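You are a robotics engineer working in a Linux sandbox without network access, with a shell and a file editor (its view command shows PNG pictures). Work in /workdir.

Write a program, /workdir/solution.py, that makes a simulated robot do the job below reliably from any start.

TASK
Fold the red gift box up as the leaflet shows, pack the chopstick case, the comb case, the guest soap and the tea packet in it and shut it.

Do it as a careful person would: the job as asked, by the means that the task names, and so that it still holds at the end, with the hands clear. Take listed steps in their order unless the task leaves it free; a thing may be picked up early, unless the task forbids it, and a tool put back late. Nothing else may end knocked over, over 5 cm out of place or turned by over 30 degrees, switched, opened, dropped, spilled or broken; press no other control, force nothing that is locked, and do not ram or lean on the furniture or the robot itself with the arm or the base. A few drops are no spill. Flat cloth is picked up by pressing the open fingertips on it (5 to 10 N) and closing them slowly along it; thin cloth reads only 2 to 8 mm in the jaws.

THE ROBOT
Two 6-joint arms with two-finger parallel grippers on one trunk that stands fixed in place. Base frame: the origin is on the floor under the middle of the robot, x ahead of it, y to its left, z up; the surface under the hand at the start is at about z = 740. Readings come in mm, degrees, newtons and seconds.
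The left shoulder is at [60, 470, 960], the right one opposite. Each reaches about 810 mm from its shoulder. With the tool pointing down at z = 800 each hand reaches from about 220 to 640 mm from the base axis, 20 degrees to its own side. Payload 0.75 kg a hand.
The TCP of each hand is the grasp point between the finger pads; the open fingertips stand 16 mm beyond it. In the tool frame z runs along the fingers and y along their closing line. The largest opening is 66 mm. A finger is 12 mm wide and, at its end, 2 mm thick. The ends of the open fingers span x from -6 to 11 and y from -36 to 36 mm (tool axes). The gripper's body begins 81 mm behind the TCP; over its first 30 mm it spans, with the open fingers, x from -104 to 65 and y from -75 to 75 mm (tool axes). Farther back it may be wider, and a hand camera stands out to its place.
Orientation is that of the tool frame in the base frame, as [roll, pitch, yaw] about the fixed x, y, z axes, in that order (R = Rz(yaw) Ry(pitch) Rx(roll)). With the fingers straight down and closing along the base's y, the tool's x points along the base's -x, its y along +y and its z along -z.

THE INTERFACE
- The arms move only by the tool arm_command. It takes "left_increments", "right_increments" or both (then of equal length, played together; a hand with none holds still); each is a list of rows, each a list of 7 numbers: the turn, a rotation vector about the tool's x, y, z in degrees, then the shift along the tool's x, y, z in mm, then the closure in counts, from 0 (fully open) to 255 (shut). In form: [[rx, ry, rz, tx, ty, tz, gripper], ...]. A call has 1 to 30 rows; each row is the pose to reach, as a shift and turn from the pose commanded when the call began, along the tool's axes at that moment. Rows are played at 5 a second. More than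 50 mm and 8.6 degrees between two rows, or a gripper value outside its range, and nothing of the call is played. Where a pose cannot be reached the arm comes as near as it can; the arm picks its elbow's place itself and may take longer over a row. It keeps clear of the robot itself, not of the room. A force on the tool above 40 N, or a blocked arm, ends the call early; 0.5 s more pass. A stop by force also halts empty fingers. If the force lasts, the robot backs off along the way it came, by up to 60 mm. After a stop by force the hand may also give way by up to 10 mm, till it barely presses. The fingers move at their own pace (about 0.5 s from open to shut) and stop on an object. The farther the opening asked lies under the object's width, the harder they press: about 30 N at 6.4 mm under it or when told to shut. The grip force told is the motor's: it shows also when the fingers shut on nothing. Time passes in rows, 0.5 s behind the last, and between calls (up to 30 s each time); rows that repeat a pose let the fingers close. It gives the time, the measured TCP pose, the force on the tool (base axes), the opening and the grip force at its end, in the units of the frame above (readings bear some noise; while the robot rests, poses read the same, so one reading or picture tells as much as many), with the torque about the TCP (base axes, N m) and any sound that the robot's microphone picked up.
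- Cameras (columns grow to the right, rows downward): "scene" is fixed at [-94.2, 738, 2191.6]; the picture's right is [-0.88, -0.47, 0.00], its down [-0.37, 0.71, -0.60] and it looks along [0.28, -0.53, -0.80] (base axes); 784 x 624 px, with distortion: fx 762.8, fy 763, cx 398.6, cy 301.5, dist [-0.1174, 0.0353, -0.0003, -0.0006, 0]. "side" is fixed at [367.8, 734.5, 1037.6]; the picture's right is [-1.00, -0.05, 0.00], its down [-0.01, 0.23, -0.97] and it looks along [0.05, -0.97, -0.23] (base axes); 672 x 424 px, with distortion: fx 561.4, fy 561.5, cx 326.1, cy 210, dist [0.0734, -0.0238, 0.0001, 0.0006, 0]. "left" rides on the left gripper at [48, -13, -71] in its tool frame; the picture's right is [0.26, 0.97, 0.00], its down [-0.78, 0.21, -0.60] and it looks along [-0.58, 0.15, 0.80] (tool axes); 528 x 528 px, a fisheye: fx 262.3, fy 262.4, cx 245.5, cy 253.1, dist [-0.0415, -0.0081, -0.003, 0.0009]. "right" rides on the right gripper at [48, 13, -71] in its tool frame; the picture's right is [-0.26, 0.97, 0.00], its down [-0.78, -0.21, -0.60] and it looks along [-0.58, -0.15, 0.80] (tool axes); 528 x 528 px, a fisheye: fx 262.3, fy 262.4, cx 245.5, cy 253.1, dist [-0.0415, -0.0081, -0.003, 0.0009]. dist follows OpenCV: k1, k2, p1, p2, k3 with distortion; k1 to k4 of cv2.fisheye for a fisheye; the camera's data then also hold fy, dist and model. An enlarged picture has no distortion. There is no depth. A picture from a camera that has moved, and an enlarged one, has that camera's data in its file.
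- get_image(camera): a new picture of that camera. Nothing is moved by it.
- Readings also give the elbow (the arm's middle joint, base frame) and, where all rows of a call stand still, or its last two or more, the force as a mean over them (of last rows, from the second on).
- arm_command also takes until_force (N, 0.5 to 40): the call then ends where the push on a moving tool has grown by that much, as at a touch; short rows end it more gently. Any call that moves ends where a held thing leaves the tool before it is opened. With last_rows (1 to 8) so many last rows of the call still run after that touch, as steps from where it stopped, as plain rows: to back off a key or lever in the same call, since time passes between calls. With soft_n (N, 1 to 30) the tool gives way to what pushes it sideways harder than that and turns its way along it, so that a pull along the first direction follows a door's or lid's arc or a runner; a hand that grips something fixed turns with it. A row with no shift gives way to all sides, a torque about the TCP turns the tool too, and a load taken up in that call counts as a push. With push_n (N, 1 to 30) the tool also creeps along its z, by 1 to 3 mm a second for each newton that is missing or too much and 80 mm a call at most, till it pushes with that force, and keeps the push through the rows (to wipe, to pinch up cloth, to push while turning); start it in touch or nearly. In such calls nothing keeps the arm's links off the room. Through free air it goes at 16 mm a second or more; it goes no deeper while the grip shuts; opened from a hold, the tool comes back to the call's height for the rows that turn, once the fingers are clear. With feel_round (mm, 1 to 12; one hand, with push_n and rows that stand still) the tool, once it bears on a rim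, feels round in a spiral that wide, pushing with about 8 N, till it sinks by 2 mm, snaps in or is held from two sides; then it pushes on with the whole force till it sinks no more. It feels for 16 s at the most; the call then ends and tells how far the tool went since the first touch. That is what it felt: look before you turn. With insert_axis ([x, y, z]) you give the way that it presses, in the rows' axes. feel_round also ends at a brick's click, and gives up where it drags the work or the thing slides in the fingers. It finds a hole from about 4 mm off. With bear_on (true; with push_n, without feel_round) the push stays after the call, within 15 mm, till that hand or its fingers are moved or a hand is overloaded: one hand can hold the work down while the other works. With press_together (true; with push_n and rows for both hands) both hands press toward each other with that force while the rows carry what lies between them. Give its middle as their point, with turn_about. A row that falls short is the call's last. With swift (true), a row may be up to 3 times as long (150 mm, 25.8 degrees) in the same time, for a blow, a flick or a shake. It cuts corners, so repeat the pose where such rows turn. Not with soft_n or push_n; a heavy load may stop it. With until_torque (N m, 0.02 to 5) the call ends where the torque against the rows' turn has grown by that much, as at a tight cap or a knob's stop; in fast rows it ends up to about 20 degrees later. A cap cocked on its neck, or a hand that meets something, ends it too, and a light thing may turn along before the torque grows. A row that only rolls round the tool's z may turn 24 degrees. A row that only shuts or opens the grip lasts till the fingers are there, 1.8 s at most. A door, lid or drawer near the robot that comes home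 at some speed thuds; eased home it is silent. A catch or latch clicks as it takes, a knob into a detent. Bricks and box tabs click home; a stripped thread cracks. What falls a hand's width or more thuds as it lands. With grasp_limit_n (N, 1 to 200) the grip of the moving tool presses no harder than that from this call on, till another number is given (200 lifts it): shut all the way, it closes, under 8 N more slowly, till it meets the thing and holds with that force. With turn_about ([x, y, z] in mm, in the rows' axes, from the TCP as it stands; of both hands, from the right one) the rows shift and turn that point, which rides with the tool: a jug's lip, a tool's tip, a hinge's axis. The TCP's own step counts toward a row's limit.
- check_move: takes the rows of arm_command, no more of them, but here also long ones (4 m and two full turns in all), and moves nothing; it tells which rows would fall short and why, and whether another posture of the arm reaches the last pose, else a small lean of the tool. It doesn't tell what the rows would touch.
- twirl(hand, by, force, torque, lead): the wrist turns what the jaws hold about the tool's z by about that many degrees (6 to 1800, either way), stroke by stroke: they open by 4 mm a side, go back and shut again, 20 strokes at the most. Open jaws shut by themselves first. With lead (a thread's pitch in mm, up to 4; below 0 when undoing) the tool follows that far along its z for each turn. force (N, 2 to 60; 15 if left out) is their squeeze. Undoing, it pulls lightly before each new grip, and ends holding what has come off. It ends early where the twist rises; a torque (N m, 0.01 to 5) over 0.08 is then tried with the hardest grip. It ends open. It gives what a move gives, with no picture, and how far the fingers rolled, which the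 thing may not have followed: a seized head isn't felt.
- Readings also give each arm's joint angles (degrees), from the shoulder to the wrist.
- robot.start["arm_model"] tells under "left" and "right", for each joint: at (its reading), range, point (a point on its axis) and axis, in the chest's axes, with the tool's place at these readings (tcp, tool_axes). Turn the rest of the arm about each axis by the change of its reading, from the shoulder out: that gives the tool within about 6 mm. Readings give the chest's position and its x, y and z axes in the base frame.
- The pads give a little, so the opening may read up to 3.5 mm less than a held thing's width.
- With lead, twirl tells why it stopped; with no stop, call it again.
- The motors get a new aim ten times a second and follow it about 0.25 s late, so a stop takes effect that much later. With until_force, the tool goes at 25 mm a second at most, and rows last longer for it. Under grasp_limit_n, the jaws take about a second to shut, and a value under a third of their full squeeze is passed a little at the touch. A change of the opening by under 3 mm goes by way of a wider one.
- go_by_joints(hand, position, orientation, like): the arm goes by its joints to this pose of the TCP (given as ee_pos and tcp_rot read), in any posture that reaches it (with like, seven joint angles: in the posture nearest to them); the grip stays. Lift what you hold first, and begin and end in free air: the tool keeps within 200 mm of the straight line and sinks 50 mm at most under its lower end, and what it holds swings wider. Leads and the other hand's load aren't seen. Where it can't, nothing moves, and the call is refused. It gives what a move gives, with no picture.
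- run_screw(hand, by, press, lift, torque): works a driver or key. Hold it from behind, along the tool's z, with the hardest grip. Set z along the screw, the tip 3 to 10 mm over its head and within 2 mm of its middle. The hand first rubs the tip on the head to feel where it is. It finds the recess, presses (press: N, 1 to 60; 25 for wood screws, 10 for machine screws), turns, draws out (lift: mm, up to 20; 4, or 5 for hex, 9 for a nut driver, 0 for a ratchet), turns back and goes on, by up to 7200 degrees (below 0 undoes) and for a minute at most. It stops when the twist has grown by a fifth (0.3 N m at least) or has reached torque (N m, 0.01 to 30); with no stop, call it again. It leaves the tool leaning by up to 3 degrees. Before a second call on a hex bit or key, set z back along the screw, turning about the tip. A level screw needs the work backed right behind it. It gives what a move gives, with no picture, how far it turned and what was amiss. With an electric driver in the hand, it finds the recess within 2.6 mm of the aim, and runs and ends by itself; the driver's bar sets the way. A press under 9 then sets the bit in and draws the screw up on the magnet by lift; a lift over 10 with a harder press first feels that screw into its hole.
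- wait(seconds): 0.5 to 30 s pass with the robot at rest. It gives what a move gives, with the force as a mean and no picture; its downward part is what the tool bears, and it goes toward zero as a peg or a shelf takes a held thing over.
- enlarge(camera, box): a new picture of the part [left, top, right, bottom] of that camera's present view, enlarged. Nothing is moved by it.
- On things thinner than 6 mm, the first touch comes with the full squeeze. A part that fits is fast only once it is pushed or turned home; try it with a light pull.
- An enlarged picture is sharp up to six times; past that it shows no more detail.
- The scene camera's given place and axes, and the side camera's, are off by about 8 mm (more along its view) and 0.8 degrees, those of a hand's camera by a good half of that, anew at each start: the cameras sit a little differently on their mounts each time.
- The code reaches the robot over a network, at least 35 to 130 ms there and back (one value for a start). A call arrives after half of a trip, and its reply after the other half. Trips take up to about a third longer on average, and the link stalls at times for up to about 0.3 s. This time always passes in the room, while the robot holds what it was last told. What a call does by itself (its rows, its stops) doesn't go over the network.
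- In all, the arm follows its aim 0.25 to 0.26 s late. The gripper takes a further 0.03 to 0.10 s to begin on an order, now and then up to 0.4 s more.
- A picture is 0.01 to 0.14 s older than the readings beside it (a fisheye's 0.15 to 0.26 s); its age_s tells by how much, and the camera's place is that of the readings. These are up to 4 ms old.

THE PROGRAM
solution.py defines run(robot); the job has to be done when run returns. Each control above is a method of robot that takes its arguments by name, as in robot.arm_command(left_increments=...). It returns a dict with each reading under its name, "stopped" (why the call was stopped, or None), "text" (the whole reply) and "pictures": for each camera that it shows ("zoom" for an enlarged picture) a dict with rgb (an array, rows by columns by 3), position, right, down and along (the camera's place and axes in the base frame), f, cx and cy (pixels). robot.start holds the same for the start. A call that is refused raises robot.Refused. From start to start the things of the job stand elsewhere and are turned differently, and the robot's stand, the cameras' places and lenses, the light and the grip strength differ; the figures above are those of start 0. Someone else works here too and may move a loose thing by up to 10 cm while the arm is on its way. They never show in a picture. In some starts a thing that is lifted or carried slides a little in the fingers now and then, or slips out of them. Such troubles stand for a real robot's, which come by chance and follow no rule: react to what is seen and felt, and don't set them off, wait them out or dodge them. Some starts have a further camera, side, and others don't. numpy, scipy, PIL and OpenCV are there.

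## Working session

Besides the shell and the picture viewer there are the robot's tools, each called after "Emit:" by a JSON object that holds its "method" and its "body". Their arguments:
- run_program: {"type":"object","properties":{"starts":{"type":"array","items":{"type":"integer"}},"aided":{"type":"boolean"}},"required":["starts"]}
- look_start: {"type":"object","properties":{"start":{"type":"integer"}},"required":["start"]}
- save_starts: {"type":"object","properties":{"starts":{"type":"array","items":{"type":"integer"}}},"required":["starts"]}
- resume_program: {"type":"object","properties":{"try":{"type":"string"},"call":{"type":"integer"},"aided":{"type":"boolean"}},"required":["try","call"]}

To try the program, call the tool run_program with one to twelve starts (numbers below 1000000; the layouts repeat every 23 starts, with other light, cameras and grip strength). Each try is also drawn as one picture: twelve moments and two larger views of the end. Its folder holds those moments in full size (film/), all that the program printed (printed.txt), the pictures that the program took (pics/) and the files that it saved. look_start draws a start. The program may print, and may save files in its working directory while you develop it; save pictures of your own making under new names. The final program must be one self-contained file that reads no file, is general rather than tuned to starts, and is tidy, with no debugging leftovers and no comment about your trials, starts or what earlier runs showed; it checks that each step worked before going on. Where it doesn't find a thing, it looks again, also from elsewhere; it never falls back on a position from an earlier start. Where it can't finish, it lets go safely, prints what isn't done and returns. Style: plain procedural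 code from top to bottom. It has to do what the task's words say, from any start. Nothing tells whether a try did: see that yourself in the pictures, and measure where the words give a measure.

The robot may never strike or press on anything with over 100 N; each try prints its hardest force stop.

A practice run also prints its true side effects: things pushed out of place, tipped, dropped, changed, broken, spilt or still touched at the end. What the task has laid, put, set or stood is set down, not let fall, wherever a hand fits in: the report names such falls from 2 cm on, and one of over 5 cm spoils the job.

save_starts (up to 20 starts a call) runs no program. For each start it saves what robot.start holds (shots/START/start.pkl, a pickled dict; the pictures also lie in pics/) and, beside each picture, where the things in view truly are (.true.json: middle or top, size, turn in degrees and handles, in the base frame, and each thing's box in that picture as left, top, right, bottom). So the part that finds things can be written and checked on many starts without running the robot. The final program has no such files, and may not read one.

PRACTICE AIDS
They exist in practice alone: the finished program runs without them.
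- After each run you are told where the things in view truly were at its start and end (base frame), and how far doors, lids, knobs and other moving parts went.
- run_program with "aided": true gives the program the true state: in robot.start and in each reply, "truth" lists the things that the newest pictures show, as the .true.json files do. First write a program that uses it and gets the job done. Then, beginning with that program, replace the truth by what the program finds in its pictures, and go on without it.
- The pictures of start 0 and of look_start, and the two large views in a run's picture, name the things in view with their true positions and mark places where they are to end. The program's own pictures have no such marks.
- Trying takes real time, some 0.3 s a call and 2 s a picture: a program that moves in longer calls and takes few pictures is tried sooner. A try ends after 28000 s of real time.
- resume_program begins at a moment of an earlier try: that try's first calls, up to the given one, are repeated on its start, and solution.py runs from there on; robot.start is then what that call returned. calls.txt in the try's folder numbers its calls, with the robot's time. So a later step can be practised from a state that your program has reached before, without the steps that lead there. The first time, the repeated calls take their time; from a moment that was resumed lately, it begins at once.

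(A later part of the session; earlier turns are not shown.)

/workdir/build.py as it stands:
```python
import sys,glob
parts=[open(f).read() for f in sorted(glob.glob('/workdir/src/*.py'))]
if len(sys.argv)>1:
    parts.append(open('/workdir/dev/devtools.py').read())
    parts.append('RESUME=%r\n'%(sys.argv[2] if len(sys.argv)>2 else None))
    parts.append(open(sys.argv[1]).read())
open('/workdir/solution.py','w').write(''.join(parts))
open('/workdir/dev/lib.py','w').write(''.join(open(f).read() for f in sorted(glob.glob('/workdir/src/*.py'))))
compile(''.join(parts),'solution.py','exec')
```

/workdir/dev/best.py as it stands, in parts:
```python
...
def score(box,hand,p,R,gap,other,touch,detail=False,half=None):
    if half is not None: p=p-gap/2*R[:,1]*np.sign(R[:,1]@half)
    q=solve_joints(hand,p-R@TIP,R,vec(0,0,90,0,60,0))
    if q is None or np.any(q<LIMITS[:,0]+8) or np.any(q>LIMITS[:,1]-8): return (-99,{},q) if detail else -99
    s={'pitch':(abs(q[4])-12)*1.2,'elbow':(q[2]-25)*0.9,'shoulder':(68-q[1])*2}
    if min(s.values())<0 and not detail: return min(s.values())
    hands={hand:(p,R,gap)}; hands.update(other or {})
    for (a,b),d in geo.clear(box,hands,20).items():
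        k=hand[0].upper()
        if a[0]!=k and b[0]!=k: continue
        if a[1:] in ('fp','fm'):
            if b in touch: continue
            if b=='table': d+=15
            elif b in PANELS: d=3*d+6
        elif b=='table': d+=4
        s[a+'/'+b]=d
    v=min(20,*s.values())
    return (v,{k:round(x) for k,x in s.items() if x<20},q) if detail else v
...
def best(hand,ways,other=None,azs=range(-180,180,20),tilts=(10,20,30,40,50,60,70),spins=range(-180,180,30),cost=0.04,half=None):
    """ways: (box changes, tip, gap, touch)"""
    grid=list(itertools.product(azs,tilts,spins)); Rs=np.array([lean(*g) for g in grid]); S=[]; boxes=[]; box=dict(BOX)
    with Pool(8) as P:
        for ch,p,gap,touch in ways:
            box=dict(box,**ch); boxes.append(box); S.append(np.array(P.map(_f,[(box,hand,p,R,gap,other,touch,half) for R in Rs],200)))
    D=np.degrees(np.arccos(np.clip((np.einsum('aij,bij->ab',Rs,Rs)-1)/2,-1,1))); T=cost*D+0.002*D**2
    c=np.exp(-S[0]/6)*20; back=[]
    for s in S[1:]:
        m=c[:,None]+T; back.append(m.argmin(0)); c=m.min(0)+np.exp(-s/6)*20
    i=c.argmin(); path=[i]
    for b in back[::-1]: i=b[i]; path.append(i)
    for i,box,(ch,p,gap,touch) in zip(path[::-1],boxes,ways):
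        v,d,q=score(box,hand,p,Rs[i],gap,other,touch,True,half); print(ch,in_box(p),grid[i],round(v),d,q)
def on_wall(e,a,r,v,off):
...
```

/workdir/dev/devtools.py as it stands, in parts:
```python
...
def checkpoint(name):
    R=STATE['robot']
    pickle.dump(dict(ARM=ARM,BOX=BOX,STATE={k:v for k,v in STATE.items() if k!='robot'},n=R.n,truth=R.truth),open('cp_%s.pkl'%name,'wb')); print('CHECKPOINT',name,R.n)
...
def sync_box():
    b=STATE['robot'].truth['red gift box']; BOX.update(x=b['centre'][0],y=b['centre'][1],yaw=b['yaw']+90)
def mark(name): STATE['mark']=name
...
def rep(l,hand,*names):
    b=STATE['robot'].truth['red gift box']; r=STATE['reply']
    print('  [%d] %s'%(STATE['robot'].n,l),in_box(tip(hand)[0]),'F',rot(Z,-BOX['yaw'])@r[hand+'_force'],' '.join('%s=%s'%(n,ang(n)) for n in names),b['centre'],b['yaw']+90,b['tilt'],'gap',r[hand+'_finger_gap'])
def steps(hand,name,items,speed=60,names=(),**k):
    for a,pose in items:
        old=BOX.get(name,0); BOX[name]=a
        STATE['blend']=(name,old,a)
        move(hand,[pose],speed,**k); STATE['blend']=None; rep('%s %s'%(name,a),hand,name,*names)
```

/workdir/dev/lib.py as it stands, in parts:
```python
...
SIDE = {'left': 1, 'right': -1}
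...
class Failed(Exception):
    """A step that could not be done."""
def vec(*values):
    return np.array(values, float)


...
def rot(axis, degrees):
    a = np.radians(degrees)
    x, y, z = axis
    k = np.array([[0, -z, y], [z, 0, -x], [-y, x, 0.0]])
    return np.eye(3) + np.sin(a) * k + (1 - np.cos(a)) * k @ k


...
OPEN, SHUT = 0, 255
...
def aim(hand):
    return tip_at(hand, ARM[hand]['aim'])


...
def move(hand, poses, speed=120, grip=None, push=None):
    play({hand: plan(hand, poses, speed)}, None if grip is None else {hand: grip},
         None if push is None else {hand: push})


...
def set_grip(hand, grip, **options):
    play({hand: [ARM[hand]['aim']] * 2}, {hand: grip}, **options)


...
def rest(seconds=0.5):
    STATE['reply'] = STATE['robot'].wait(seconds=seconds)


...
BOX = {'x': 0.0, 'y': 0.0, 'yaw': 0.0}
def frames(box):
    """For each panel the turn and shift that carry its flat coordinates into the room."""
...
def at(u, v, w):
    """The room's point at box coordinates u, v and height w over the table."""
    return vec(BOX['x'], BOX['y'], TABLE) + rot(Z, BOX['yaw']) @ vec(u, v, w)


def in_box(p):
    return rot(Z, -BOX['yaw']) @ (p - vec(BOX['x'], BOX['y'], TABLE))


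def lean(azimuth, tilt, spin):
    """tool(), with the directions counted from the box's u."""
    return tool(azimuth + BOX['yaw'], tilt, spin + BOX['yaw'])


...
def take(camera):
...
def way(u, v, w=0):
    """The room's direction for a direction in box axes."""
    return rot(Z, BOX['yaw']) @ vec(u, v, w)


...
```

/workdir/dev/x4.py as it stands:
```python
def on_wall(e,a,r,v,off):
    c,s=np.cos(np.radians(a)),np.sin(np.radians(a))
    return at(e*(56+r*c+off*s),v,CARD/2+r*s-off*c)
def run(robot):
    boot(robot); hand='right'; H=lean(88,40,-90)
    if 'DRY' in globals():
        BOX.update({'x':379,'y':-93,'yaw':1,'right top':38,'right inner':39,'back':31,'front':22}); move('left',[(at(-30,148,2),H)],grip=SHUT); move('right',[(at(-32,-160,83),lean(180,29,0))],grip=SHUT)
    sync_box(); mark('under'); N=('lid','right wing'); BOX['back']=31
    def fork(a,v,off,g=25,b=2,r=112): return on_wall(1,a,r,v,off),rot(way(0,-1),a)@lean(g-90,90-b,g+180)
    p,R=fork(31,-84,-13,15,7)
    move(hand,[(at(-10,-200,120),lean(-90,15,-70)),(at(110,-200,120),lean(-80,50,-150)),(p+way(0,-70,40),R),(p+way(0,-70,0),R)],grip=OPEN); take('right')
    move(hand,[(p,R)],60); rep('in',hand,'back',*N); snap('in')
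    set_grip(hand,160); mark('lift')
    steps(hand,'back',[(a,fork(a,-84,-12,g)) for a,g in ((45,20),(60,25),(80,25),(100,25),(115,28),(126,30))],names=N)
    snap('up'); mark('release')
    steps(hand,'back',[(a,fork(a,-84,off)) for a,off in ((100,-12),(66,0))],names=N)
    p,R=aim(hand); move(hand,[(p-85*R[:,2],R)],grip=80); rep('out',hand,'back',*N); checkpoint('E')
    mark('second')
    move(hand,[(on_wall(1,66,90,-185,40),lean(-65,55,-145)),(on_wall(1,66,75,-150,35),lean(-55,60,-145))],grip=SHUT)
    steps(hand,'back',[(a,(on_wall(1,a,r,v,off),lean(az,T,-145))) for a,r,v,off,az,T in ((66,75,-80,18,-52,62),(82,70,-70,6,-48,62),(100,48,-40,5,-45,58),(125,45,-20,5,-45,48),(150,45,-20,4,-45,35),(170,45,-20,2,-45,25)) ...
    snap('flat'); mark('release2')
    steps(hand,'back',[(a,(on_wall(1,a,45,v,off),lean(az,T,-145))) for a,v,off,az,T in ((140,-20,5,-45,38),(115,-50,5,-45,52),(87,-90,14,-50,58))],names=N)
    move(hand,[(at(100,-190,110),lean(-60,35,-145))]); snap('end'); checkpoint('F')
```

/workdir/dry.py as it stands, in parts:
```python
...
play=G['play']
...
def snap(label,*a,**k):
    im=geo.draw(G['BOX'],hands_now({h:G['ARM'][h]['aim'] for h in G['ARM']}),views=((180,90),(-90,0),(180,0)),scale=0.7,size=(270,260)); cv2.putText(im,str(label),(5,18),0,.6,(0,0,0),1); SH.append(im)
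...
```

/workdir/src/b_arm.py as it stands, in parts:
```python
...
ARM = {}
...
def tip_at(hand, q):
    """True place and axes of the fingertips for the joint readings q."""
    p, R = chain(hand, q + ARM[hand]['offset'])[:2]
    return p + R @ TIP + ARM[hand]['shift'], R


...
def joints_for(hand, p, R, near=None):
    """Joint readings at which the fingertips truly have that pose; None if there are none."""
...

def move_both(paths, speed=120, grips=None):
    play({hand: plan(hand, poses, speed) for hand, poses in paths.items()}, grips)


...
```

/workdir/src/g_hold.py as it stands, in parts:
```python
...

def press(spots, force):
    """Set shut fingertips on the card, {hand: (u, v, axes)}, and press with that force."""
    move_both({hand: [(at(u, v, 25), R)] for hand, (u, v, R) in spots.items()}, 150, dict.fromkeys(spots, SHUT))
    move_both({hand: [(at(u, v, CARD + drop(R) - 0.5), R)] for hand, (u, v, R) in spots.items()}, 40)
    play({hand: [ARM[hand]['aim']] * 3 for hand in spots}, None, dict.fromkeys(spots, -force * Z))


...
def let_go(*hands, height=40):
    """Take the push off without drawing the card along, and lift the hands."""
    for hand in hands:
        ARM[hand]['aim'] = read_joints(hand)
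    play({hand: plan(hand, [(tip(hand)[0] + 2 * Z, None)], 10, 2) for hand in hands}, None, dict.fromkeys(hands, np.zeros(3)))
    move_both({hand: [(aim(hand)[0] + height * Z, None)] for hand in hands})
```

View /workdir/pics/v.png

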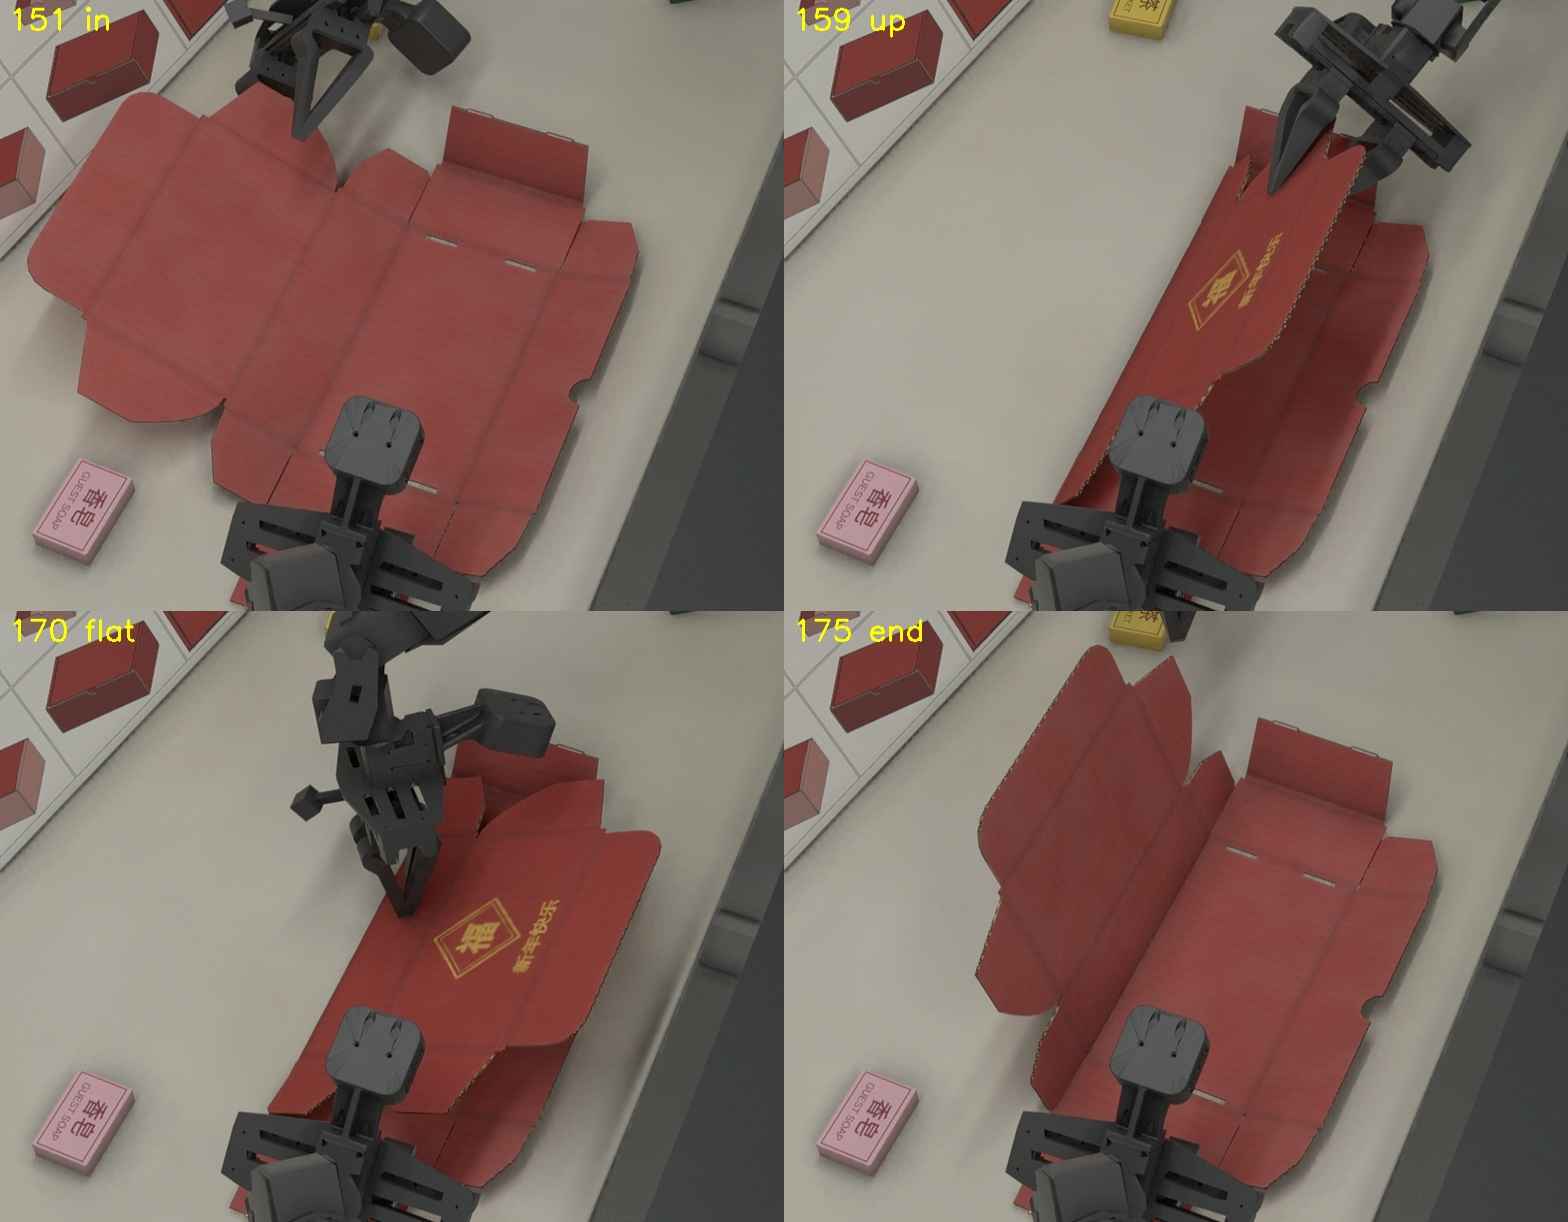

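```bash
cd /workdir
cd dev; cat > b2.py <<'EOF'
from best import *
BOX.update({'x':378,'y':-90,'yaw':0,'right top':38,'right inner':39,'front':22})
other={'left':(at(-30,148,2),lean(88,40,-90),0)}
for flip in (180,0):
  for a in (138,150):
    out=[]
    for g,b,roll,r in itertools.product((10,25,40,55),(-12,-6,0,8),(-40,-25,-10,0,10,25,40),(112,130)):
        R=rot(way(0,-1),a)@lean(g-90,90-b,g+flip)@rot(Z,roll); box=dict(BOX,back=a)
        v,d,q=score(box,'right',on_wall(1,a,r,-84,0),R,25,other,('lid','back','right wing'),True,on_wall(1,a,0,0,1)-on_wall(1,a,0,0,0))
        out.append((min(v,16)-0.1*abs(b)-0.05*abs(roll)-0.03*abs(g-25)-0.02*(r-95),(g,b,roll,r),d,q))
    out.sort(key=lambda x:-x[0])
    for o in out[:3]: print(flip,a,round(o[0]),*o[1:])
EOF
python3 b2.py
```

```text
180 138 15 (25, 0, 0, 130) {} [ 26.  33. 144. 135.  72. -49.]
180 138 15 (40, 0, 0, 112) {} [ 35.  28. 146. -24. -60. 127.]
180 138 15 (40, 0, 0, 130) {} [ 38.  25. 149. -22. -59. 127.]
180 150 14 (40, -6, 10, 112) {'Rrail/table': 19} [ 39.  34. 148. -18. -68. 124.]
180 150 14 (25, -12, 0, 130) {} [ 27.  33. 144. 132.  66. -59.]
180 150 14 (40, -12, 0, 112) {} [ 36.  29. 147. -24. -57. 118.]
0 138 15 (40, 0, 0, 130) {} [ 39.  24. 149. -20. -58. -53.]
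0 138 15 (55, 0, 0, 112) {} [ 49.  21. 146.   7. -44. -65.]
0 138 14 (40, 0, -10, 130) {} [ 38.  24. 149. -21. -58. -63.]
0 150 14 (40, -12, 0, 130) {'Rrail/plate': 18} [ 41.  26. 150. -20. -57. -62.]
0 150 14 (55, -12, 0, 112) {'Rrail/plate': 17} [ 51.  24. 147.   9. -45. -71.]
0 150 13 (25, -6, 25, 130) {'Rrail/plate': 18, 'Rfish/right inner': 19} [ 30.  37. 147. 139.  75. 141.]
```

```bash
cd /workdir; python3 - <<'EOF'
s=open('dev/x4.py').read()
s=s[:s.index("    steps(hand,'back',[(a,fork(a,-84,-12,g))")]
s=s.replace("; snap('in')","")
s+='''    steps(hand,'back',[(a,fork(a,-84,-12,g,b,r)) for a,g,b,r in ((45,20,2,112),(80,25,2,112),(115,28,0,112),(135,30,-3,115),(152,31,-7,118))],names=N)
    take('scene'); rep('hold',hand,'back',*N); rest(30); rep('held',hand,'back',*N); snap('up'); mark('release')
    steps(hand,'back',[(a,fork(a,-84,off,g,b)) for a,off,g,b in ((130,-12,30,-3),(105,-12,25,0),(82,0,25,2))],names=N)
    p,R=aim(hand); move(hand,[(p-85*R[:,2],R)],grip=80); take('scene'); rep('out',hand,'back',*N); checkpoint('E')
    mark('front'); BOX['front']=21; T=20
    def hook(a,d,gap,T=T,v=35):
        R=lean(180,T,-90); edge=on_wall(-1,a,56.6,v,0.75)
        p=edge+d*R[:,2] if a<70 else on_wall(-1,a,56.6-d,v,0.75)
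        return p+gap/2*R[:,1]*np.sign(R[:,1]@way(1,0)),R
    sync_box(); p,R=hook(21,18,66)
    move(hand,[(at(-60,-170,150),lean(-90,10,-120)),(p+way(-20,0,70),R)],grip=OPEN); take('right')
    move(hand,[(p+way(-20,0,0),R)],100); move(hand,[(p+way(-3,0,0),R)],40); rep('at',hand,'front')
    steps(hand,'front',[(a,hook(a,d,66)) for a,d in ((30,16),(45,13),(70,10),(90,10))],40)
    set_grip(hand,60)
    steps(hand,'front',[(a,hook(a,10,50)) for a in (110,130,150)],40)
    take('scene'); rep('hold',hand,'front'); rest(30); rep('held',hand,'front'); snap('front')
    steps(hand,'front',[(a,hook(a,10,50)) for a in (125,100,72)],60)
    move(hand,[(aim(hand)[0]+60*Z,None)]); snap('end'); checkpoint('F')
'''
open('dev/x4.py','w').write(s)
EOF
python3 build.py dev/x4.py; python3 dry.py 9 | sed -n 4,20p
```

```text
under Rrail/table:16
     r sh<59 elbow 73..132 roll -43..79 pitch 28..86 spin 74..124 step 8
lift Rrail/table:0
     r sh<57 elbow 74..145 roll 75..143 pitch 55..82 spin -66..103 step 10
release Rrail/table:15
     r sh<35 elbow 105..144 roll 72..139 pitch 55..71 spin -58..54 step 9Traceback (most recent call last):
  File "/workdir/dry.py", line 61, in <module>
    try: G['run'](f); print('dry ok, time',round(f.t))
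         ~~~~~~~~^^^
  File "/workdir/solution.py", line 665, in run
    move(hand,[(at(-60,-170,150),lean(-90,10,-120)),(p+way(-20,0,70),R)],grip=OPEN); take('right')
    ~~~~^^^^^^^^^^^^^^^^^^^^^^^^^^^^^^^^^^^^^^^^^^^^^^^^^^^^^^^^^^^^^^^^^^^^^^^^^^^
  File "/workdir/solution.py", line 225, in move
    play({hand: plan(hand, poses, speed)}, None if grip is None else {hand: grip},
                ~~~~^^^^^^^^^^^^^^^^^^^^
  File "/workdir/solution.py", line 176, in plan
    raise Failed('the %s hand cannot reach %s' % (hand, np.round(p1)))
<run_path>.Failed: the right hand cannot reach [286. -60. 825.]
```

```bash
cd /workdir; sed -i 's/(135,30,-3,115),(152,31,-7,118)/(135,30,-5,118),(151,32,-12,122)/; s/R=lean(180,T,-90)/R=lean(180,T,90)/; s/lean(-90,10,-120)/lean(-60,15,150)/' dev/x4.py; python3 build.py dev/x4.py; python3 dry.py 9 | sed -n 5,20p
```

```text
     r sh<59 elbow 73..132 roll -43..79 pitch 28..86 spin 74..124 step 8
lift Rrail/table:17
     r sh<57 elbow 74..145 roll 75..141 pitch 55..82 spin -61..103 step 10
release 
     r sh<35 elbow 105..143 roll 72..136 pitch 55..71 spin -53..54 step 9Traceback (most recent call last):
  File "/workdir/dry.py", line 61, in <module>
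    try: G['run'](f); print('dry ok, time',round(f.t))
         ~~~~~~~~^^^
  File "/workdir/solution.py", line 665, in run
    move(hand,[(at(-60,-170,150),lean(-60,15,150)),(p+way(-20,0,70),R)],grip=OPEN); take('right')
    ~~~~^^^^^^^^^^^^^^^^^^^^^^^^^^^^^^^^^^^^^^^^^^^^^^^^^^^^^^^^^^^^^^^^^^^^^^^^^^
  File "/workdir/solution.py", line 225, in move
    play({hand: plan(hand, poses, speed)}, None if grip is None else {hand: grip},
                ~~~~^^^^^^^^^^^^^^^^^^^^
  File "/workdir/solution.py", line 176, in plan
    raise Failed('the %s hand cannot reach %s' % (hand, np.round(p1)))
<run_path>.Failed: the right hand cannot reach [ 322. -264.  890.]
```

```bash
cd /workdir; python3 - <<'EOF'
s=open('src/b_arm.py').read()
s=s.replace('''def move_both(''','''def swing(hand, poses, grip=None):
    """Go through the poses with all joints turning evenly, which suits large turns of the wrist in free air."""
    rows = [ARM[hand]['aim']]
    for p, R in poses:
        q = joints_for(hand, p, R)
        if q is None:
            raise Failed('the %s hand cannot reach %s' % (hand, np.round(p)))
        count = max(np.abs(q - rows[-1]).max() / 7.5, np.linalg.norm(p - tip_at(hand, rows[-1])[0]) / 30)
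        rows.extend(np.linspace(rows[-1], q, int(count) + 2)[1:])
    play({hand: rows[1:]}, None if grip is None else {hand: grip})


def move_both(''')
open('src/b_arm.py','w').write(s)
s=open('dev/x4.py').read()
s=s.replace("move(hand,[(at(-60,-170,150),lean(-60,15,150)),(p+way(-20,0,70),R)],grip=OPEN)","swing(hand,[(at(-60,-230,150),lean(-90,10,0)),(p+way(-20,0,70),R)],grip=OPEN)")
open('dev/x4.py','w').write(s)
EOF
python3 build.py dev/x4.py; python3 dry.py 9 | sed -n 10,20p
```

```text
     r sh<35 elbow 105..143 roll 72..136 pitch 55..71 spin -53..54 step 9
front Rrail/plate:-6 Rfp/plate:17 Ldummy/Rdummy:-14
     r sh<40 elbow 84..127 roll -28..65 pitch 41..69 spin -17..49 step 6
```

```bash
cd /workdir; sed -i "s/BOX\['front'\]=21; T=20/BOX['front']=21; T=16/; s/T=T,v=35/T=T,v=-30/; s/(p+way(-20,0,70),R)/(p+way(-5,0,0)-60*R[:,2],R)/; s/move(hand,\[(p+way(-20,0,0),R)\],100); move(hand,\[(p+way(-3,0,0),R)\],40)/move(hand,[(p+way(-5,0,0),R)],50); move(hand,[(p,R)],20)/" dev/x4.py; python3 build.py dev/x4.py; python3 dry.py 9 | sed -n 11,20p; python3 build.py dev/x4.py /workdir/runs/037_start9/cp_D.pkl
```

```text
front Rrail/plate:16
     r sh<33 elbow 97..127 roll -25..65 pitch 34..69 spin -24..49 step 6
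```

Emit:
{"method": "resume_program", "body": {"try": "037_start9", "call": 146, "aided": true}}

```text
start 9: the program ran to its end; ended at 324 s after 39 calls; force stops 0; side effects: gift box left side is still touched; picture: runs/040_start9/film.png
truly, at the start (base frame, mm): red gift box middle [362.0, -110.0, 741.0], turned -92.0 degrees; chopstick case middle [322.0, 215.0, 748.0], turned -45.0 degrees; red gift box inside top [366.0, -110.0, 742.0], turned -92.0 degrees; comb case middle [309.0, -510.0, 748.0], turned -144.0 degrees; guest soap middle [538.0, 106.0, 749.0], turned 88.0 degrees; tea packet middle [552.0, -375.0, 749.0], turned 98.0 degrees; red gift box right inner wall middle [357.0, -300.0, 741.0], turned to 0.0 degrees (shut 90.0, open 0.0); red gift box right wall top middle [358.0, -270.0, 741.0], turned to 0.0 degrees (shut 90.0, open 0.0); red gift box left front ear middle [283.0, 15.0, 741.0], turned to -0.0 degrees (shut 90.0, open 0.0); red gift box right outer wall middle [359.0, -239.0, 741.0], turned to 0.0 degrees (shut 90.0, open 0.0); red gift box left outer wall middle [366.0, 20.0, 741.0], turned to 0.0 degrees (shut 90.0, open 0.0); red gift box left wall top middle [367.0, 51.0, 741.0], turned to 0.0 degrees (shut 90.0, open 0.0); red gift box right back ear middle [442.0, -235.0, 741.0], turned to 0.0 degrees (shut 90.0, open 0.0); red gift box left inner wall middle [367.0, 81.0, 741.0], turned to 0.0 degrees (shut 90.0, open 0.0); red gift box right front ear middle [276.0, -230.0, 741.0], turned to -0.0 degrees (shut 90.0, open 0.0); red gift box front wall middle [278.0, -107.0, 741.0], turned to 0.0 degrees (shut 90.0, open 0.0)
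truly, at the end (base frame, mm): red gift box middle [415.0, -82.0, 741.0], turned -76.0 degrees; chopstick case middle [322.0, 215.0, 748.0], turned -45.0 degrees; red gift box inside top [419.0, -81.0, 742.0], turned -76.0 degrees; comb case middle [309.0, -510.0, 748.0], turned -144.0 degrees; guest soap middle [538.0, 106.0, 749.0], turned 88.0 degrees; tea packet middle [552.0, -375.0, 749.0], turned 98.0 degrees; red gift box left wall top middle [377.0, 74.0, 741.0], turned to 2.1 degrees (shut 90.0, open 0.0); red gift box left outer wall middle [384.0, 44.0, 741.0], turned to -0.2 degrees (shut 90.0, open 0.0); red gift box left inner wall middle [370.0, 103.0, 742.0], turned to -0.0 degrees (shut 90.0, open 0.0); red gift box left front ear middle [311.0, 19.0, 758.0], turned to 0.1 degrees (shut 90.0, open 0.0); red gift box left back ear middle [444.0, 52.0, 768.0], turned to -1.1 degrees (shut 90.0, open 0.0); red gift box front wall middle [340.0, -100.0, 759.0], turned to 40.2 degrees (shut 90.0, open 0.0); red gift box left lid wing middle [456.0, 45.0, 854.0], turned to 0.3 degrees (shut 90.0, open 0.0); red gift box right front ear middle [370.0, -219.0, 758.0], turned to 0.3 degrees (shut 90.0, open 0.0); red gift box lid middle [483.0, -65.0, 852.0], turned to 0.9 degrees (shut 90.0, open 0.0); red gift box back wall middle [473.0, -67.0, 769.0], turned to 82.5 degrees (shut 90.0, open 0.0)
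truly, parts that move: red gift box right inner wall turns from 90 (shut) to 0 (open) degrees: 0 at the start, 0 to 39 on the way, 38.8 at the end; red gift box right wall top turns from 90 (shut) to 0 (open) degrees: 0 at the start, 0 to 37.8 on the way, 37.8 at the end; red gift box left front ear turns from 90 (shut) to 0 (open) degrees: -0 at the start, -0 to 0.8 on the way, 0.1 at the end; red gift box right outer wall turns from 90 (shut) to 0 (open) degrees: 0 at the start, 0 to 4 on the way, 1.8 at the end; red gift box left outer wall turns from 90 (shut) to 0 (open) degrees: 0 at the start, -0.2 to 1.9 on the way, -0.2 at the end; red gift box left wall top turns from 90 (shut) to 0 (open) degrees: 0 at the start, 0 to 2.5 on the way, 2.1 at the end; red gift box right back ear turns from 90 (shut) to 0 (open) degrees: 0 at the start, -2 to 0 on the way, -1.1 at the end; red gift box left inner wall turns from 90 (shut) to 0 (open) degrees: 0 at the start, 0 to 0 on the way, -0 at the end
.0, -95.0, 741.0] -1.0 0 gap 24.9
  [157] hold [-51.1 -85.7  52.3] F [4.7 1.2 3.9] back=73.5 lid=5.4 right wing=1.3 [375.0, -95.0, 741.0] -1.0 0 gap 24.9
  [158] held [-55.3 -86.1  49.8] F [ 1.6 -0.4  2.7] back=73.5 lid=5.4 right wing=1.3 [374.0, -96.0, 741.0] -1.0 0 gap 24.9
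[159 262s] up | ([374.0, -96.0, 741.0], -1.0, 0) back=74? front=21? Lbackear=-8 Ltop=2 lid=5? Rinner=39 Router=2 Rtop=38?
  [160] back 130 [-25.6 -84.1  78.2] F [-3.  -1.3 -5.1] back=73.5 lid=5.4 right wing=1.3 [374.0, -96.0, 741.0] -1.0 0 gap 25.0
  [161] back 105 [ 14.5 -84.  105.8] F [-6.1 -1.6  3.3] back=73.5 lid=2.3 right wing=1.3 [374.0, -96.0, 741.0] -1.0 0 gap 25.0
  [162] back 82 [ 69.5 -85.2 111.5] F [-7.3 -2.   2.9] back=84.1 lid=1.3 right wing=1.3 [374.0, -96.0, 741.0] -1.0 0 gap 25.0
  [164] out [  74.7 -159.   146.1] F [ 8.6  1.6 -6.1] back=84.1 lid=1.3 right wing=1.3 [374.0, -96.0, 741.0] -1.0 0 gap 44.6
CHECKPOINT E 164
  [169] at [-73.8 -28.8  12.3] F [-3.7 -7.1  2.2] front=21.3 [374.0, -96.0, 741.0] -1.0 0 gap 65.9
  [170] front 30 [-72.5 -29.6  18.8] F [-0.2  0.1 -6.5] front=22.8 [374.0, -96.0, 743.0] -1.0 1 gap 65.9
  [171] front 45 [-66.  -29.5  32.7] F [-1.2  0.8 -7. ] front=36.3 [374.0, -96.0, 745.0] -1.0 2 gap 66.0
  [172] front 70 [-47.1 -29.3  47.6] F [-2.2  0.2 -7.2] front=56.3 [378.0, -95.0, 745.0] 0.0 2 gap 66.0
  [173] front 90 [-29.4 -29.2  55.4] F [-6.9 -8.   0.8] front=73.5 [381.0, -94.0, 746.0] 1.0 2 gap 66.0
  [175] front 110 [-21.2 -30.1  51.3] F [-7.3 -7.7  2.7] front=75.7 [393.0, -90.0, 743.0] 6.0 1 gap 50.4
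  [176] front 130 [ -8.1 -27.7  43.4] F [-7.5 -7.4  3.9] front=74.9 [404.0, -86.0, 741.0] 10.0 0 gap 50.4
  [177] front 150 [  2.6 -26.6  32.4] F [-7.2 -7.   2.5] front=71.8 [412.0, -83.0, 741.0] 13.0 0 gap 50.4
  [178] hold [  2.6 -26.6  32.4] F [-7.2 -7.   2.5] front=71.9 [412.0, -83.0, 741.0] 13.0 0 gap 50.4
  [179] held [  6.9 -26.9  32. ] F [-3.4 -1.4  0.9] front=72.0 [415.0, -82.0, 741.0] 14.0 0 gap 50.3
[180 319s] front | ([415.0, -82.0, 741.0], 14.0, 0) back=82 front=72 Ltop=2 Rinner=39? Router=2 Rtop=38?
  [181] front 125 [ -5.4 -29.5  43.9] F [ 5.5  7.6 -6.4] front=62.3 [415.0, -82.0, 744.0] 14.0 2 gap 50.3
  [182] front 100 [-23.1 -29.3  52.4] F [ 5.9  8.  -5. ] front=40.3 [415.0, -82.0, 741.0] 14.0 0 gap 50.2
  [183] front 72 [-46.3 -29.2  50.8] F [ 5.   9.  -4.6] front=40.2 [415.0, -82.0, 741.0] 14.0 0 gap 50.2
[185 324s] end | ([415.0, -82.0, 741.0], 14.0, 0) back=82 front=40 Ltop=2 Rinner=39? Router=2? Rtop=38?
CHECKPOINT F 185
```

```bash
cd /workdir
python3 - <<'EOF'
s=open('src/g_hold.py').read()
s=s.replace("def press(spots, force):","def press(spots, force, grip=SHUT):").replace("dict.fromkeys(spots, SHUT))","dict.fromkeys(spots, grip))").replace("Set shut fingertips","Set the fingertips")
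open('src/g_hold.py','w').write(s)
s=open('dev/x4.py').read()
i=s.index("    sync_box(); mark('under')"); j=s.index("    mark('front')")
s=s[:i]+"    sync_box(); BOX['back']=84; let_go('left',height=10); press({'left':(0,158,H)},22,OPEN); rep('held','left')\n"+s[j:]
s=s.replace("move('right',[(at(-32,-160,83),lean(180,29,0))],grip=SHUT)","swing('right',[(at(75,-160,146),lean(-90,60,-150))])")
open('dev/x5.py','w').write(s)
EOF
python3 build.py dev/x5.py; python3 dry.py 9 f| tail -3; python3 build.py dev/x5.py /workdir/runs/040_start9/cp_E.pkl
```

```text
     r sh<26 elbow 108..129 roll 5..69 pitch 67..76 spin 27..110 step 6
front Rrail/plate:16 Rfp/table:3 Rfp/front:-3 Rfm/base:0
     r sh<33 elbow 97..127 roll -25..65 pitch 34..66 spin -24..103 step 7
```

Emit:
{"method": "resume_program", "body": {"try": "040_start9", "call": 164, "aided": true}}

```text
start 9: the program ran to its end; ended at 329 s after 26 calls; force stops 0; side effects: gift box left roll is still touched; gift box left inner is still touched; picture: runs/041_start9/film.png
truly, at the start (base frame, mm): red gift box middle [362.0, -110.0, 741.0], turned -92.0 degrees; chopstick case middle [322.0, 215.0, 748.0], turned -45.0 degrees; red gift box inside top [366.0, -110.0, 742.0], turned -92.0 degrees; comb case middle [309.0, -510.0, 748.0], turned -144.0 degrees; guest soap middle [538.0, 106.0, 749.0], turned 88.0 degrees; tea packet middle [552.0, -375.0, 749.0], turned 98.0 degrees; red gift box right inner wall middle [357.0, -300.0, 741.0], turned to 0.0 degrees (shut 90.0, open 0.0); red gift box right wall top middle [358.0, -270.0, 741.0], turned to 0.0 degrees (shut 90.0, open 0.0); red gift box left front ear middle [283.0, 15.0, 741.0], turned to -0.0 degrees (shut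 90.0, open 0.0); red gift box right outer wall middle [359.0, -239.0, 741.0], turned to 0.0 degrees (shut 90.0, open 0.0); red gift box left outer wall middle [366.0, 20.0, 741.0], turned to 0.0 degrees (shut 90.0, open 0.0); red gift box left wall top middle [367.0, 51.0, 741.0], turned to 0.0 degrees (shut 90.0, open 0.0); red gift box right back ear middle [442.0, -235.0, 741.0], turned to 0.0 degrees (shut 90.0, open 0.0); red gift box left inner wall middle [367.0, 81.0, 741.0], turned to 0.0 degrees (shut 90.0, open 0.0); red gift box right front ear middle [276.0, -230.0, 741.0], turned to -0.0 degrees (shut 90.0, open 0.0); red gift box front wall middle [278.0, -107.0, 741.0], turned to 0.0 degrees (shut 90.0, open 0.0)
truly, at the end (base frame, mm): red gift box middle [379.0, -97.0, 741.0], turned -90.0 degrees; chopstick case middle [322.0, 215.0, 748.0], turned -45.0 degrees; red gift box inside top [383.0, -97.0, 742.0], turned -90.0 degrees; comb case middle [309.0, -510.0, 748.0], turned -144.0 degrees; guest soap middle [538.0, 106.0, 749.0], turned 88.0 degrees; tea packet middle [552.0, -375.0, 749.0], turned 98.0 degrees; red gift box left wall top middle [379.0, 63.0, 741.0], turned to -0.6 degrees (shut 90.0, open 0.0); red gift box left inner wall middle [378.0, 93.0, 741.0], turned to 1.2 degrees (shut 90.0, open 0.0); red gift box left outer wall middle [379.0, 32.0, 741.0], turned to -0.0 degrees (shut 90.0, open 0.0); red gift box left back ear middle [438.0, 26.0, 768.0], turned to -1.1 degrees (shut 90.0, open 0.0); red gift box left front ear middle [320.0, 26.0, 768.0], turned to -0.9 degrees (shut 90.0, open 0.0); red gift box front wall middle [321.0, -97.0, 769.0], turned to 85.4 degrees (shut 90.0, open 0.0); red gift box left lid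 wing middle [446.0, 17.0, 854.0], turned to 0.3 degrees (shut 90.0, open 0.0); red gift box lid middle [447.0, -97.0, 852.0], turned to 1.1 degrees (shut 90.0, open 0.0); red gift box right front ear middle [321.0, -220.0, 768.0], turned to -1.4 degrees (shut 90.0, open 0.0); red gift box tuck flap middle [454.0, -97.0, 932.0], turned to 0.0 degrees (shut 90.0, open 0.0)
truly, parts that move: red gift box right inner wall turns from 90 (shut) to 0 (open) degrees: 0 at the start, 0 to 39 on the way, 38.8 at the end; red gift box right wall top turns from 90 (shut) to 0 (open) degrees: 0 at the start, 0 to 37.8 on the way, 37.6 at the end; red gift box left front ear turns from 90 (shut) to 0 (open) degrees: -0 at the start, -6.4 to 0.8 on the way, -0.9 at the end; red gift box right outer wall turns from 90 (shut) to 0 (open) degrees: 0 at the start, 0 to 4 on the way, 1.4 at the end; red gift box left outer wall turns from 90 (shut) to 0 (open) degrees: 0 at the start, -0.2 to 1.8 on the way, -0 at the end; red gift box left wall top turns from 90 (shut) to 0 (open) degrees: 0 at the start, -0.7 to 1.7 on the way, -0.6 at the end; red gift box right back ear turns from 90 (shut) to 0 (open) degrees: 0 at the start, -2 to 0 on the way, -1.1 at the end; red gift box left inner wall turns from 90 (shut) to 0 (open) degrees: 0 at the start, 0 to 1.2 on the way, 1.2 at the end
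  [169] held [  2.8 157.3   4.1] F [-4.3  2.9 21. ]  [375.0, -97.0, 741.0] -1.0 0 gap 65.7
  [174] at [-73.  -29.8  12.4] F [-3.2 -7.6  2.2] front=21.2 [375.0, -97.0, 741.0] -1.0 0 gap 65.8
  [175] front 30 [-71.7 -30.3  18.5] F [-0.2 -0.  -6.2] front=23.2 [375.0, -97.0, 743.0] -1.0 1 gap 65.8
  [176] front 45 [-66.6 -29.   33. ] F [-1.5  0.6 -7.4] front=32.6 [376.0, -97.0, 748.0] -1.0 3 gap 65.9
  [177] front 70 [-47.6 -28.   49.3] F [-2.7 -0.9 -6.7] front=57.5 [377.0, -97.0, 748.0] 0.0 3 gap 65.9
  [178] front 90 [-30.6 -28.   55.2] F [-7.1 -8.5  0.9] front=78.1 [378.0, -97.0, 746.0] 0.0 3 gap 65.9
  [180] front 110 [-22.7 -28.6  51. ] F [-6.3 -7.8  3. ] front=99.9 [378.0, -97.0, 744.0] 0.0 2 gap 50.5
  [181] front 130 [ -8.6 -27.   45.5] F [-6.8 -6.7  3.7] front=118.7 [378.0, -97.0, 741.0] 0.0 0 gap 50.6
  [182] front 150 [  4.3 -26.8  35.2] F [-6.5 -6.4  6.1] front=140.5 [378.0, -97.0, 741.0] 0.0 0 gap 50.5
  [183] hold [  4.3 -26.8  35.2] F [-6.5 -6.4  6.1] front=140.5 [378.0, -97.0, 741.0] 0.0 0 gap 50.5
  [184] held [  6.5 -26.5  34. ] F [-2.9 -1.2  3.9] front=143.2 [379.0, -97.0, 741.0] 0.0 0 gap 50.5
[185 325s] front | ([379.0, -97.0, 741.0], 0.0, 0) back=84 front=143 Lfrontear=-6 Rfrontear=-6 Rinner=39? Rtop=38?
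  [186] front 125 [ -6.6 -27.8  43.9] F [ 4.9  7.5 -4. ] front=121.3 [379.0, -97.0, 741.0] 0.0 0 gap 50.0
  [187] front 100 [-24.6 -28.6  51.7] F [ 5.8  9.  -3.8] front=95.5 [379.0, -97.0, 741.0] 0.0 0 gap 49.9
  [188] front 72 [-46.  -30.5  49.5] F [ 5.   7.8 -3.9] front=85.5 [379.0, -97.0, 741.0] 0.0 0 gap 49.9
[190 329s] end | ([379.0, -97.0, 741.0], 0.0, 0) back=84? front=85 Rinner=39? Rtop=38?
CHECKPOINT F 190
```

```bash
cd /workdir
cp dev/x4.py dev/x4_fork.py; cd dev; cat >> best.py <<'EOF'
def on_panel(name,u,v,w,**angles):
    R,t=frames(dict(BOX,**angles))[name]
    return R@vec(u,v,w)+t
EOF
cat > b3.py <<'EOF'
from best import *
BOX.update({'x':378,'y':-92,'yaw':0,'right top':38,'right inner':39,'front':85,'back':84})
for hand,other in (('right',{'left':(at(0,158,2),lean(88,40,-90),66)}),('left',{'right':(at(-15,-40,2),lean(0,0,180),40)})):
  s=SIDE[hand]
  for wall,e in (('back',1),('front',-1)):
    n='%s %s ear'%(hand,wall)
    W=[({n:a},on_panel(n,e*(56+h),s*(98.5+r),-off,**{n:a}),0,()) for a,r,h,off in ((0,28,40,14),(45,28,40,6),(90,28,40,6),(130,28,40,6),(168,28,40,5))]
    print(n); best(hand,W,other,tilts=(0.1,12,24,36,48))
    BOX[n]=85
EOF
time python3 b3.py
```

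```text
right back ear
{'right back ear': 0} [  74. -126.   39.] (-60, 48, -90) 20 {} [13. 47. 85. 48. 74. 78.]
{'right back ear': 45} [  45. -123.   42.] (-60, 48, -90) 12 {'Rfp/right back ear': 15, 'Rfm/right back ear': 12, 'Rfm/right wing': 15, 'Rfish/right wing': 13} [14. 43. 93. 50. 70. 76.]
{'right back ear': 90} [  32. -104.   43.] (-120, 48, -120) 11 {'Rfp/right back ear': 13, 'Rfm/right back ear': 11} [  26.   26.  131.  -52.  -31. -156.]
{'right back ear': 130} [ 35. -85.  43.] (-140, 48, -120) 12 {'pitch': 17, 'Rfp/right back ear': 12, 'Rfm/right back ear': 12, 'Rrail/front': 17, 'Rrail/right front ear': 17, 'Rdummy/right inner': 14} [ 39.  26. 132.  -1. -26. 161.]
{'right back ear': 168} [ 50. -72.  42.] (-180, 36, -90) 11 {'Rfp/right back ear': 12, 'Rfm/right back ear': 16, 'Rrail/front': 11, 'Rrail/lid': 12, 'Rrail/tuck': 16, 'Rrail/right front ear': 13, 'Rrail/right wing': 12} [  52.   30.  112.  -65.   31. -163.]
right front ear
{'right front ear': 0} [ -73. -126.   39.] (-120, 48, 30) 20 {'Rfish/plate': 20} [ 34.  20. 152. -30. -40.  36.]
{'right front ear': 45} [ -44. -123.   42.] (-120, 48, 30) 10 {'Rfp/right front ear': 10, 'Rfm/right front ear': 11} [ 31.  20. 146. -37. -37.  41.]
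{'right front ear': 90} [ -32. -104.   43.] (-120, 48, 30) 15 {'Rfp/right front ear': 15, 'Rfm/right front ear': 18} [ 33.  21. 142. -37. -34.  43.]
{'right front ear': 130} [-34. -85.  43.] (-80, 36, 60) 15 {'Rfp/right front ear': 15, 'Rfm/right front ear': 19, 'Rrail/right wing': 19, 'Rdummy/tuck': 17} [ 29.  25. 120.  62.  39. -82.]
{'right front ear': 168} [-49. -72.  42.] (-60, 24, 90) 10 {'Rfp/right front ear': 10, 'Rfm/right front ear': 17, 'Rrail/lid': 20, 'Rrail/right wing': 20} [ 37.  27. 111.  35.  45. -79.]
left back ear
{'left back ear': 0} [ 74. 126.  39.] (80, 48, -60) 15 {'Lfm/left back ear': 15} [-34.  50.  78. -63.  50.  68.]
{'left back ear': 45} [ 45. 123.  42.] (80, 48, -60) 17 {'Lfm/left back ear': 17} [-36.  46.  85. -66.  47.  71.]
{'left back ear': 90} [ 32. 104.  43.] (100, 48, -30) 15 {'pitch': 18, 'Lfp/left back ear': 17, 'Lfm/left back ear': 15} [-43.  40.  97. -88.  27.  64.]
{'left back ear': 130} [35. 85. 43.] (100, 48, -30) 11 {'pitch': 17, 'Lfp/left back ear': 11, 'Lfm/left back ear': 11, 'Lrail/left wing': 19, 'Ldummy/left wing': 11} [-44.  42.  93. -84.  26.  59.]
{'left back ear': 168} [50. 72. 42.] (120, 36, 0) 5 {'pitch': 7, 'Lfp/left back ear': 6, 'Lfp/left wing': 20, 'Lfm/left back ear': 5, 'Lrail/left wing': 18, 'Ldummy/left wing': 9, 'Lstrut/left wing': 13} [-51.  43.  84. -17.  18. -36.]
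left front ear
{'left front ear': 0} [-73. 126.  39.] (100, 48, -90) 16 {'pitch': 16} [-52.  31. 119.  55. -25. -23.]
{'left front ear': 45} [-44. 123.  42.] (100, 48, -90) 11 {'pitch': 15, 'Lfp/left front ear': 11, 'Lfm/left front ear': 14} [ -49.   33.  114. -114.   25.  148.]
{'left front ear': 90} [-32. 104.  43.] (100, 48, -90) 11 {'pitch': 14, 'Lfp/left front ear': 12, 'Lfm/left front ear': 11} [ -49.   35.  109. -108.   23.  141.]
{'left front ear': 130} [-34.  85.  43.] (80, 48, -90) 12 {'Lfp/left front ear': 15, 'Lfm/left front ear': 12, 'Lrail/left wing': 12} [-46.  41.  96. -77.  38. 106.]
{'left front ear': 168} [-49.  72.  42.] (80, 48, -90) 8 {'Lfp/left front ear': 18, 'Lfm/front': 8, 'Lfm/left front ear': 8} [-48.  41.  96. -78.  37. 106.]
real	1m18.704s
user	2m26.834s
sys	0m0.915s
```

```bash
cd /workdir/dev; python3 - <<'EOF'
s=open('best.py').read()
s=s.replace("s={'pitch':(abs(q[4])-12)*1.2,","s={'pitch':(q[4]-12)*1.2 if abs(q[3])<130 else -5,")
s=s.replace("    if min(s.values())<0 and not detail","    if 'normal' in box: s['flank']=(-R[:,2]@box['normal']+0.45)*30\n    if min(s.values())<0 and not detail")
s=s.replace("print(ch,in_box(p)","print({k:v for k,v in ch.items() if k!='normal'},in_box(p)")
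s=s.replace("T=cost*D+0.002*D**2","T=cost*D+0.004*D**2").replace("Pool(8)","Pool(2)")
open('best.py','w').write(s)
EOF
cat > b3.py <<'EOF'
from best import *
BOX.update({'x':378,'y':-92,'yaw':0,'right top':38,'right inner':39,'front':85,'back':84})
for hand,other in (('right',{'left':(at(0,158,2),lean(88,40,-90),66)}),('left',{'right':(at(-15,-40,2),lean(0,0,180),40)})):
  s=SIDE[hand]
  for wall,e in (('back',1),('front',-1)):
    n='%s %s ear'%(hand,wall); P=lambda a,r,h,off:on_panel(n,e*(56+h),s*(98.5+r),-off,**{n:a})
    W=[({n:a,'normal':P(a,0,0,1)-P(a,0,0,0)},P(a,r,h,off),0,(n,)) for a,r,h,off in ((0,32,38,12),(40,32,38,8),(80,32,38,8),(110,32,38,8),(135,32,38,8),(160,32,38,8))]
    print(n); best(hand,W,other,tilts=(8,18,28,38,48),azs=range(-180,180,20))
    BOX[n]=85
EOF
time python3 b3.py
```

```text
right back ear
{'right back ear': 0} [  72. -130.   37.] (-60, 48, 0) 20 {} [ 13.  47.  84.  48.  74. -12.]
{'right back ear': 40} [  46. -128.   40.] (-100, 38, 0) 13 {'Rfp/right wing': 19, 'Rfm/right inner': 14, 'Rrail/right wing': 13} [ 19.  28. 117.  69.  35. -40.]
{'right back ear': 80} [  30. -112.   42.] (-100, 38, 0) 20 {} [ 22.  27. 120.  72.  33. -41.]
{'right back ear': 110} [ 27. -95.  42.] (-100, 38, 0) 14 {'Rdummy/right wing': 14} [ 25.  27. 119.  73.  32. -39.]
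{'right back ear': 135} [ 32. -82.  41.] (-100, 38, 0) 12 {'Rrail/right inner': 17, 'Rwrist/right wing': 19, 'Rdummy/right wing': 12, 'Rstrut/right wing': 12} [ 27.  28. 116.  72.  31. -36.]
{'right back ear': 160} [ 42. -71.  40.] (-120, 28, 0) 7 {'pitch': 7, 'Rdummy/lid': 8, 'Rdummy/tuck': 12, 'Rdummy/right wing': 8, 'Rstrut/right wing': 13} [ 35.  27. 113.  39.  18.  -0.]
right front ear
{'right front ear': 0} [ -71. -130.   38.] (-100, 38, 150) 15 {'flank': 15} [ 28.  17. 142.  99.  29. 144.]
{'right front ear': 40} [ -45. -128.   40.] (-80, 28, 150) 19 {'flank': 19} [  28.   20.  126.   50.   35. -165.]
{'right front ear': 80} [ -29. -112.   41.] (-80, 28, 150) 20 {} [  29.   22.  121.   48.   37. -161.]
{'right front ear': 110} [-27. -95.  41.] (-80, 28, 150) 20 {} [  31.   24.  119.   47.   37. -158.]
{'right front ear': 135} [-31. -82.  41.] (-80, 28, 150) 20 {} [  33.   24.  118.   48.   36. -156.]
{'right front ear': 160} [-41. -71.  40.] (-80, 28, 150) 20 {} [  36.   24.  119.   48.   35. -154.]
left back ear
{'left back ear': 0} [ 72. 130.  37.] (100, 48, 0) 8 {'flank': 8, 'Lrail/left wing': 8} [-37.  43.  93. -82.  31.  33.]
{'left back ear': 40} [ 46. 128.  40.] (100, 48, 0) 20 {'Lrail/left wing': 20} [-39.  40.  99. -88.  29.  38.]
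{'left back ear': 80} [ 30. 112.  42.] (100, 48, 0) 18 {'pitch': 18} [-42.  40.  99. -90.  27.  38.]
{'left back ear': 110} [27. 95. 42.] (100, 48, 0) 17 {'pitch': 17} [-44.  41.  96. -88.  26.  34.]
{'left back ear': 135} [32. 82. 41.] (100, 48, 0) 15 {'pitch': 16, 'Ldummy/left wing': 15} [-45.  43.  93. -85.  25.  30.]
{'left back ear': 160} [42. 71. 40.] (100, 48, 0) 6 {'pitch': 16, 'Lfp/back': 6, 'Lfp/left wing': 14, 'Lfm/left wing': 17, 'Lrail/left wing': 13, 'Lwrist/left wing': 12, 'Ldummy/left wing': 18, 'Lstrut/left wing': 16} [-45.  45.  88. -81.  26.  25.]
left front ear
{'left front ear': 0} [-71. 130.  38.] (140, 18, 60) 18 {'flank': 18} [ -63.   32.  100.   13.   32. -133.]
{'left front ear': 40} [-45. 128.  40.] (120, 18, 60) 20 {} [ -57.   33.   97.   -2.   32. -116.]
{'left front ear': 80} [-29. 112.  41.] (120, 18, 60) 20 {} [ -57.   37.   90.   -2.   35. -115.]
{'left front ear': 110} [-27.  95.  41.] (120, 18, 60) 20 {} [ -57.   39.   85.   -1.   38. -117.]
{'left front ear': 135} [-31.  82.  41.] (100, 18, 60) 20 {} [ -56.   41.   81.  -11.   42. -109.]
{'left front ear': 160} [-41.  71.  40.] (100, 18, 60) 17 {'flank': 17, 'Lfp/front': 18, 'Lfm/Rrail': 19} [ -58.   42.   80.  -10.   42. -111.]
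real	1m18.614s
user	2m19.929s
sys	0m0.498s
```

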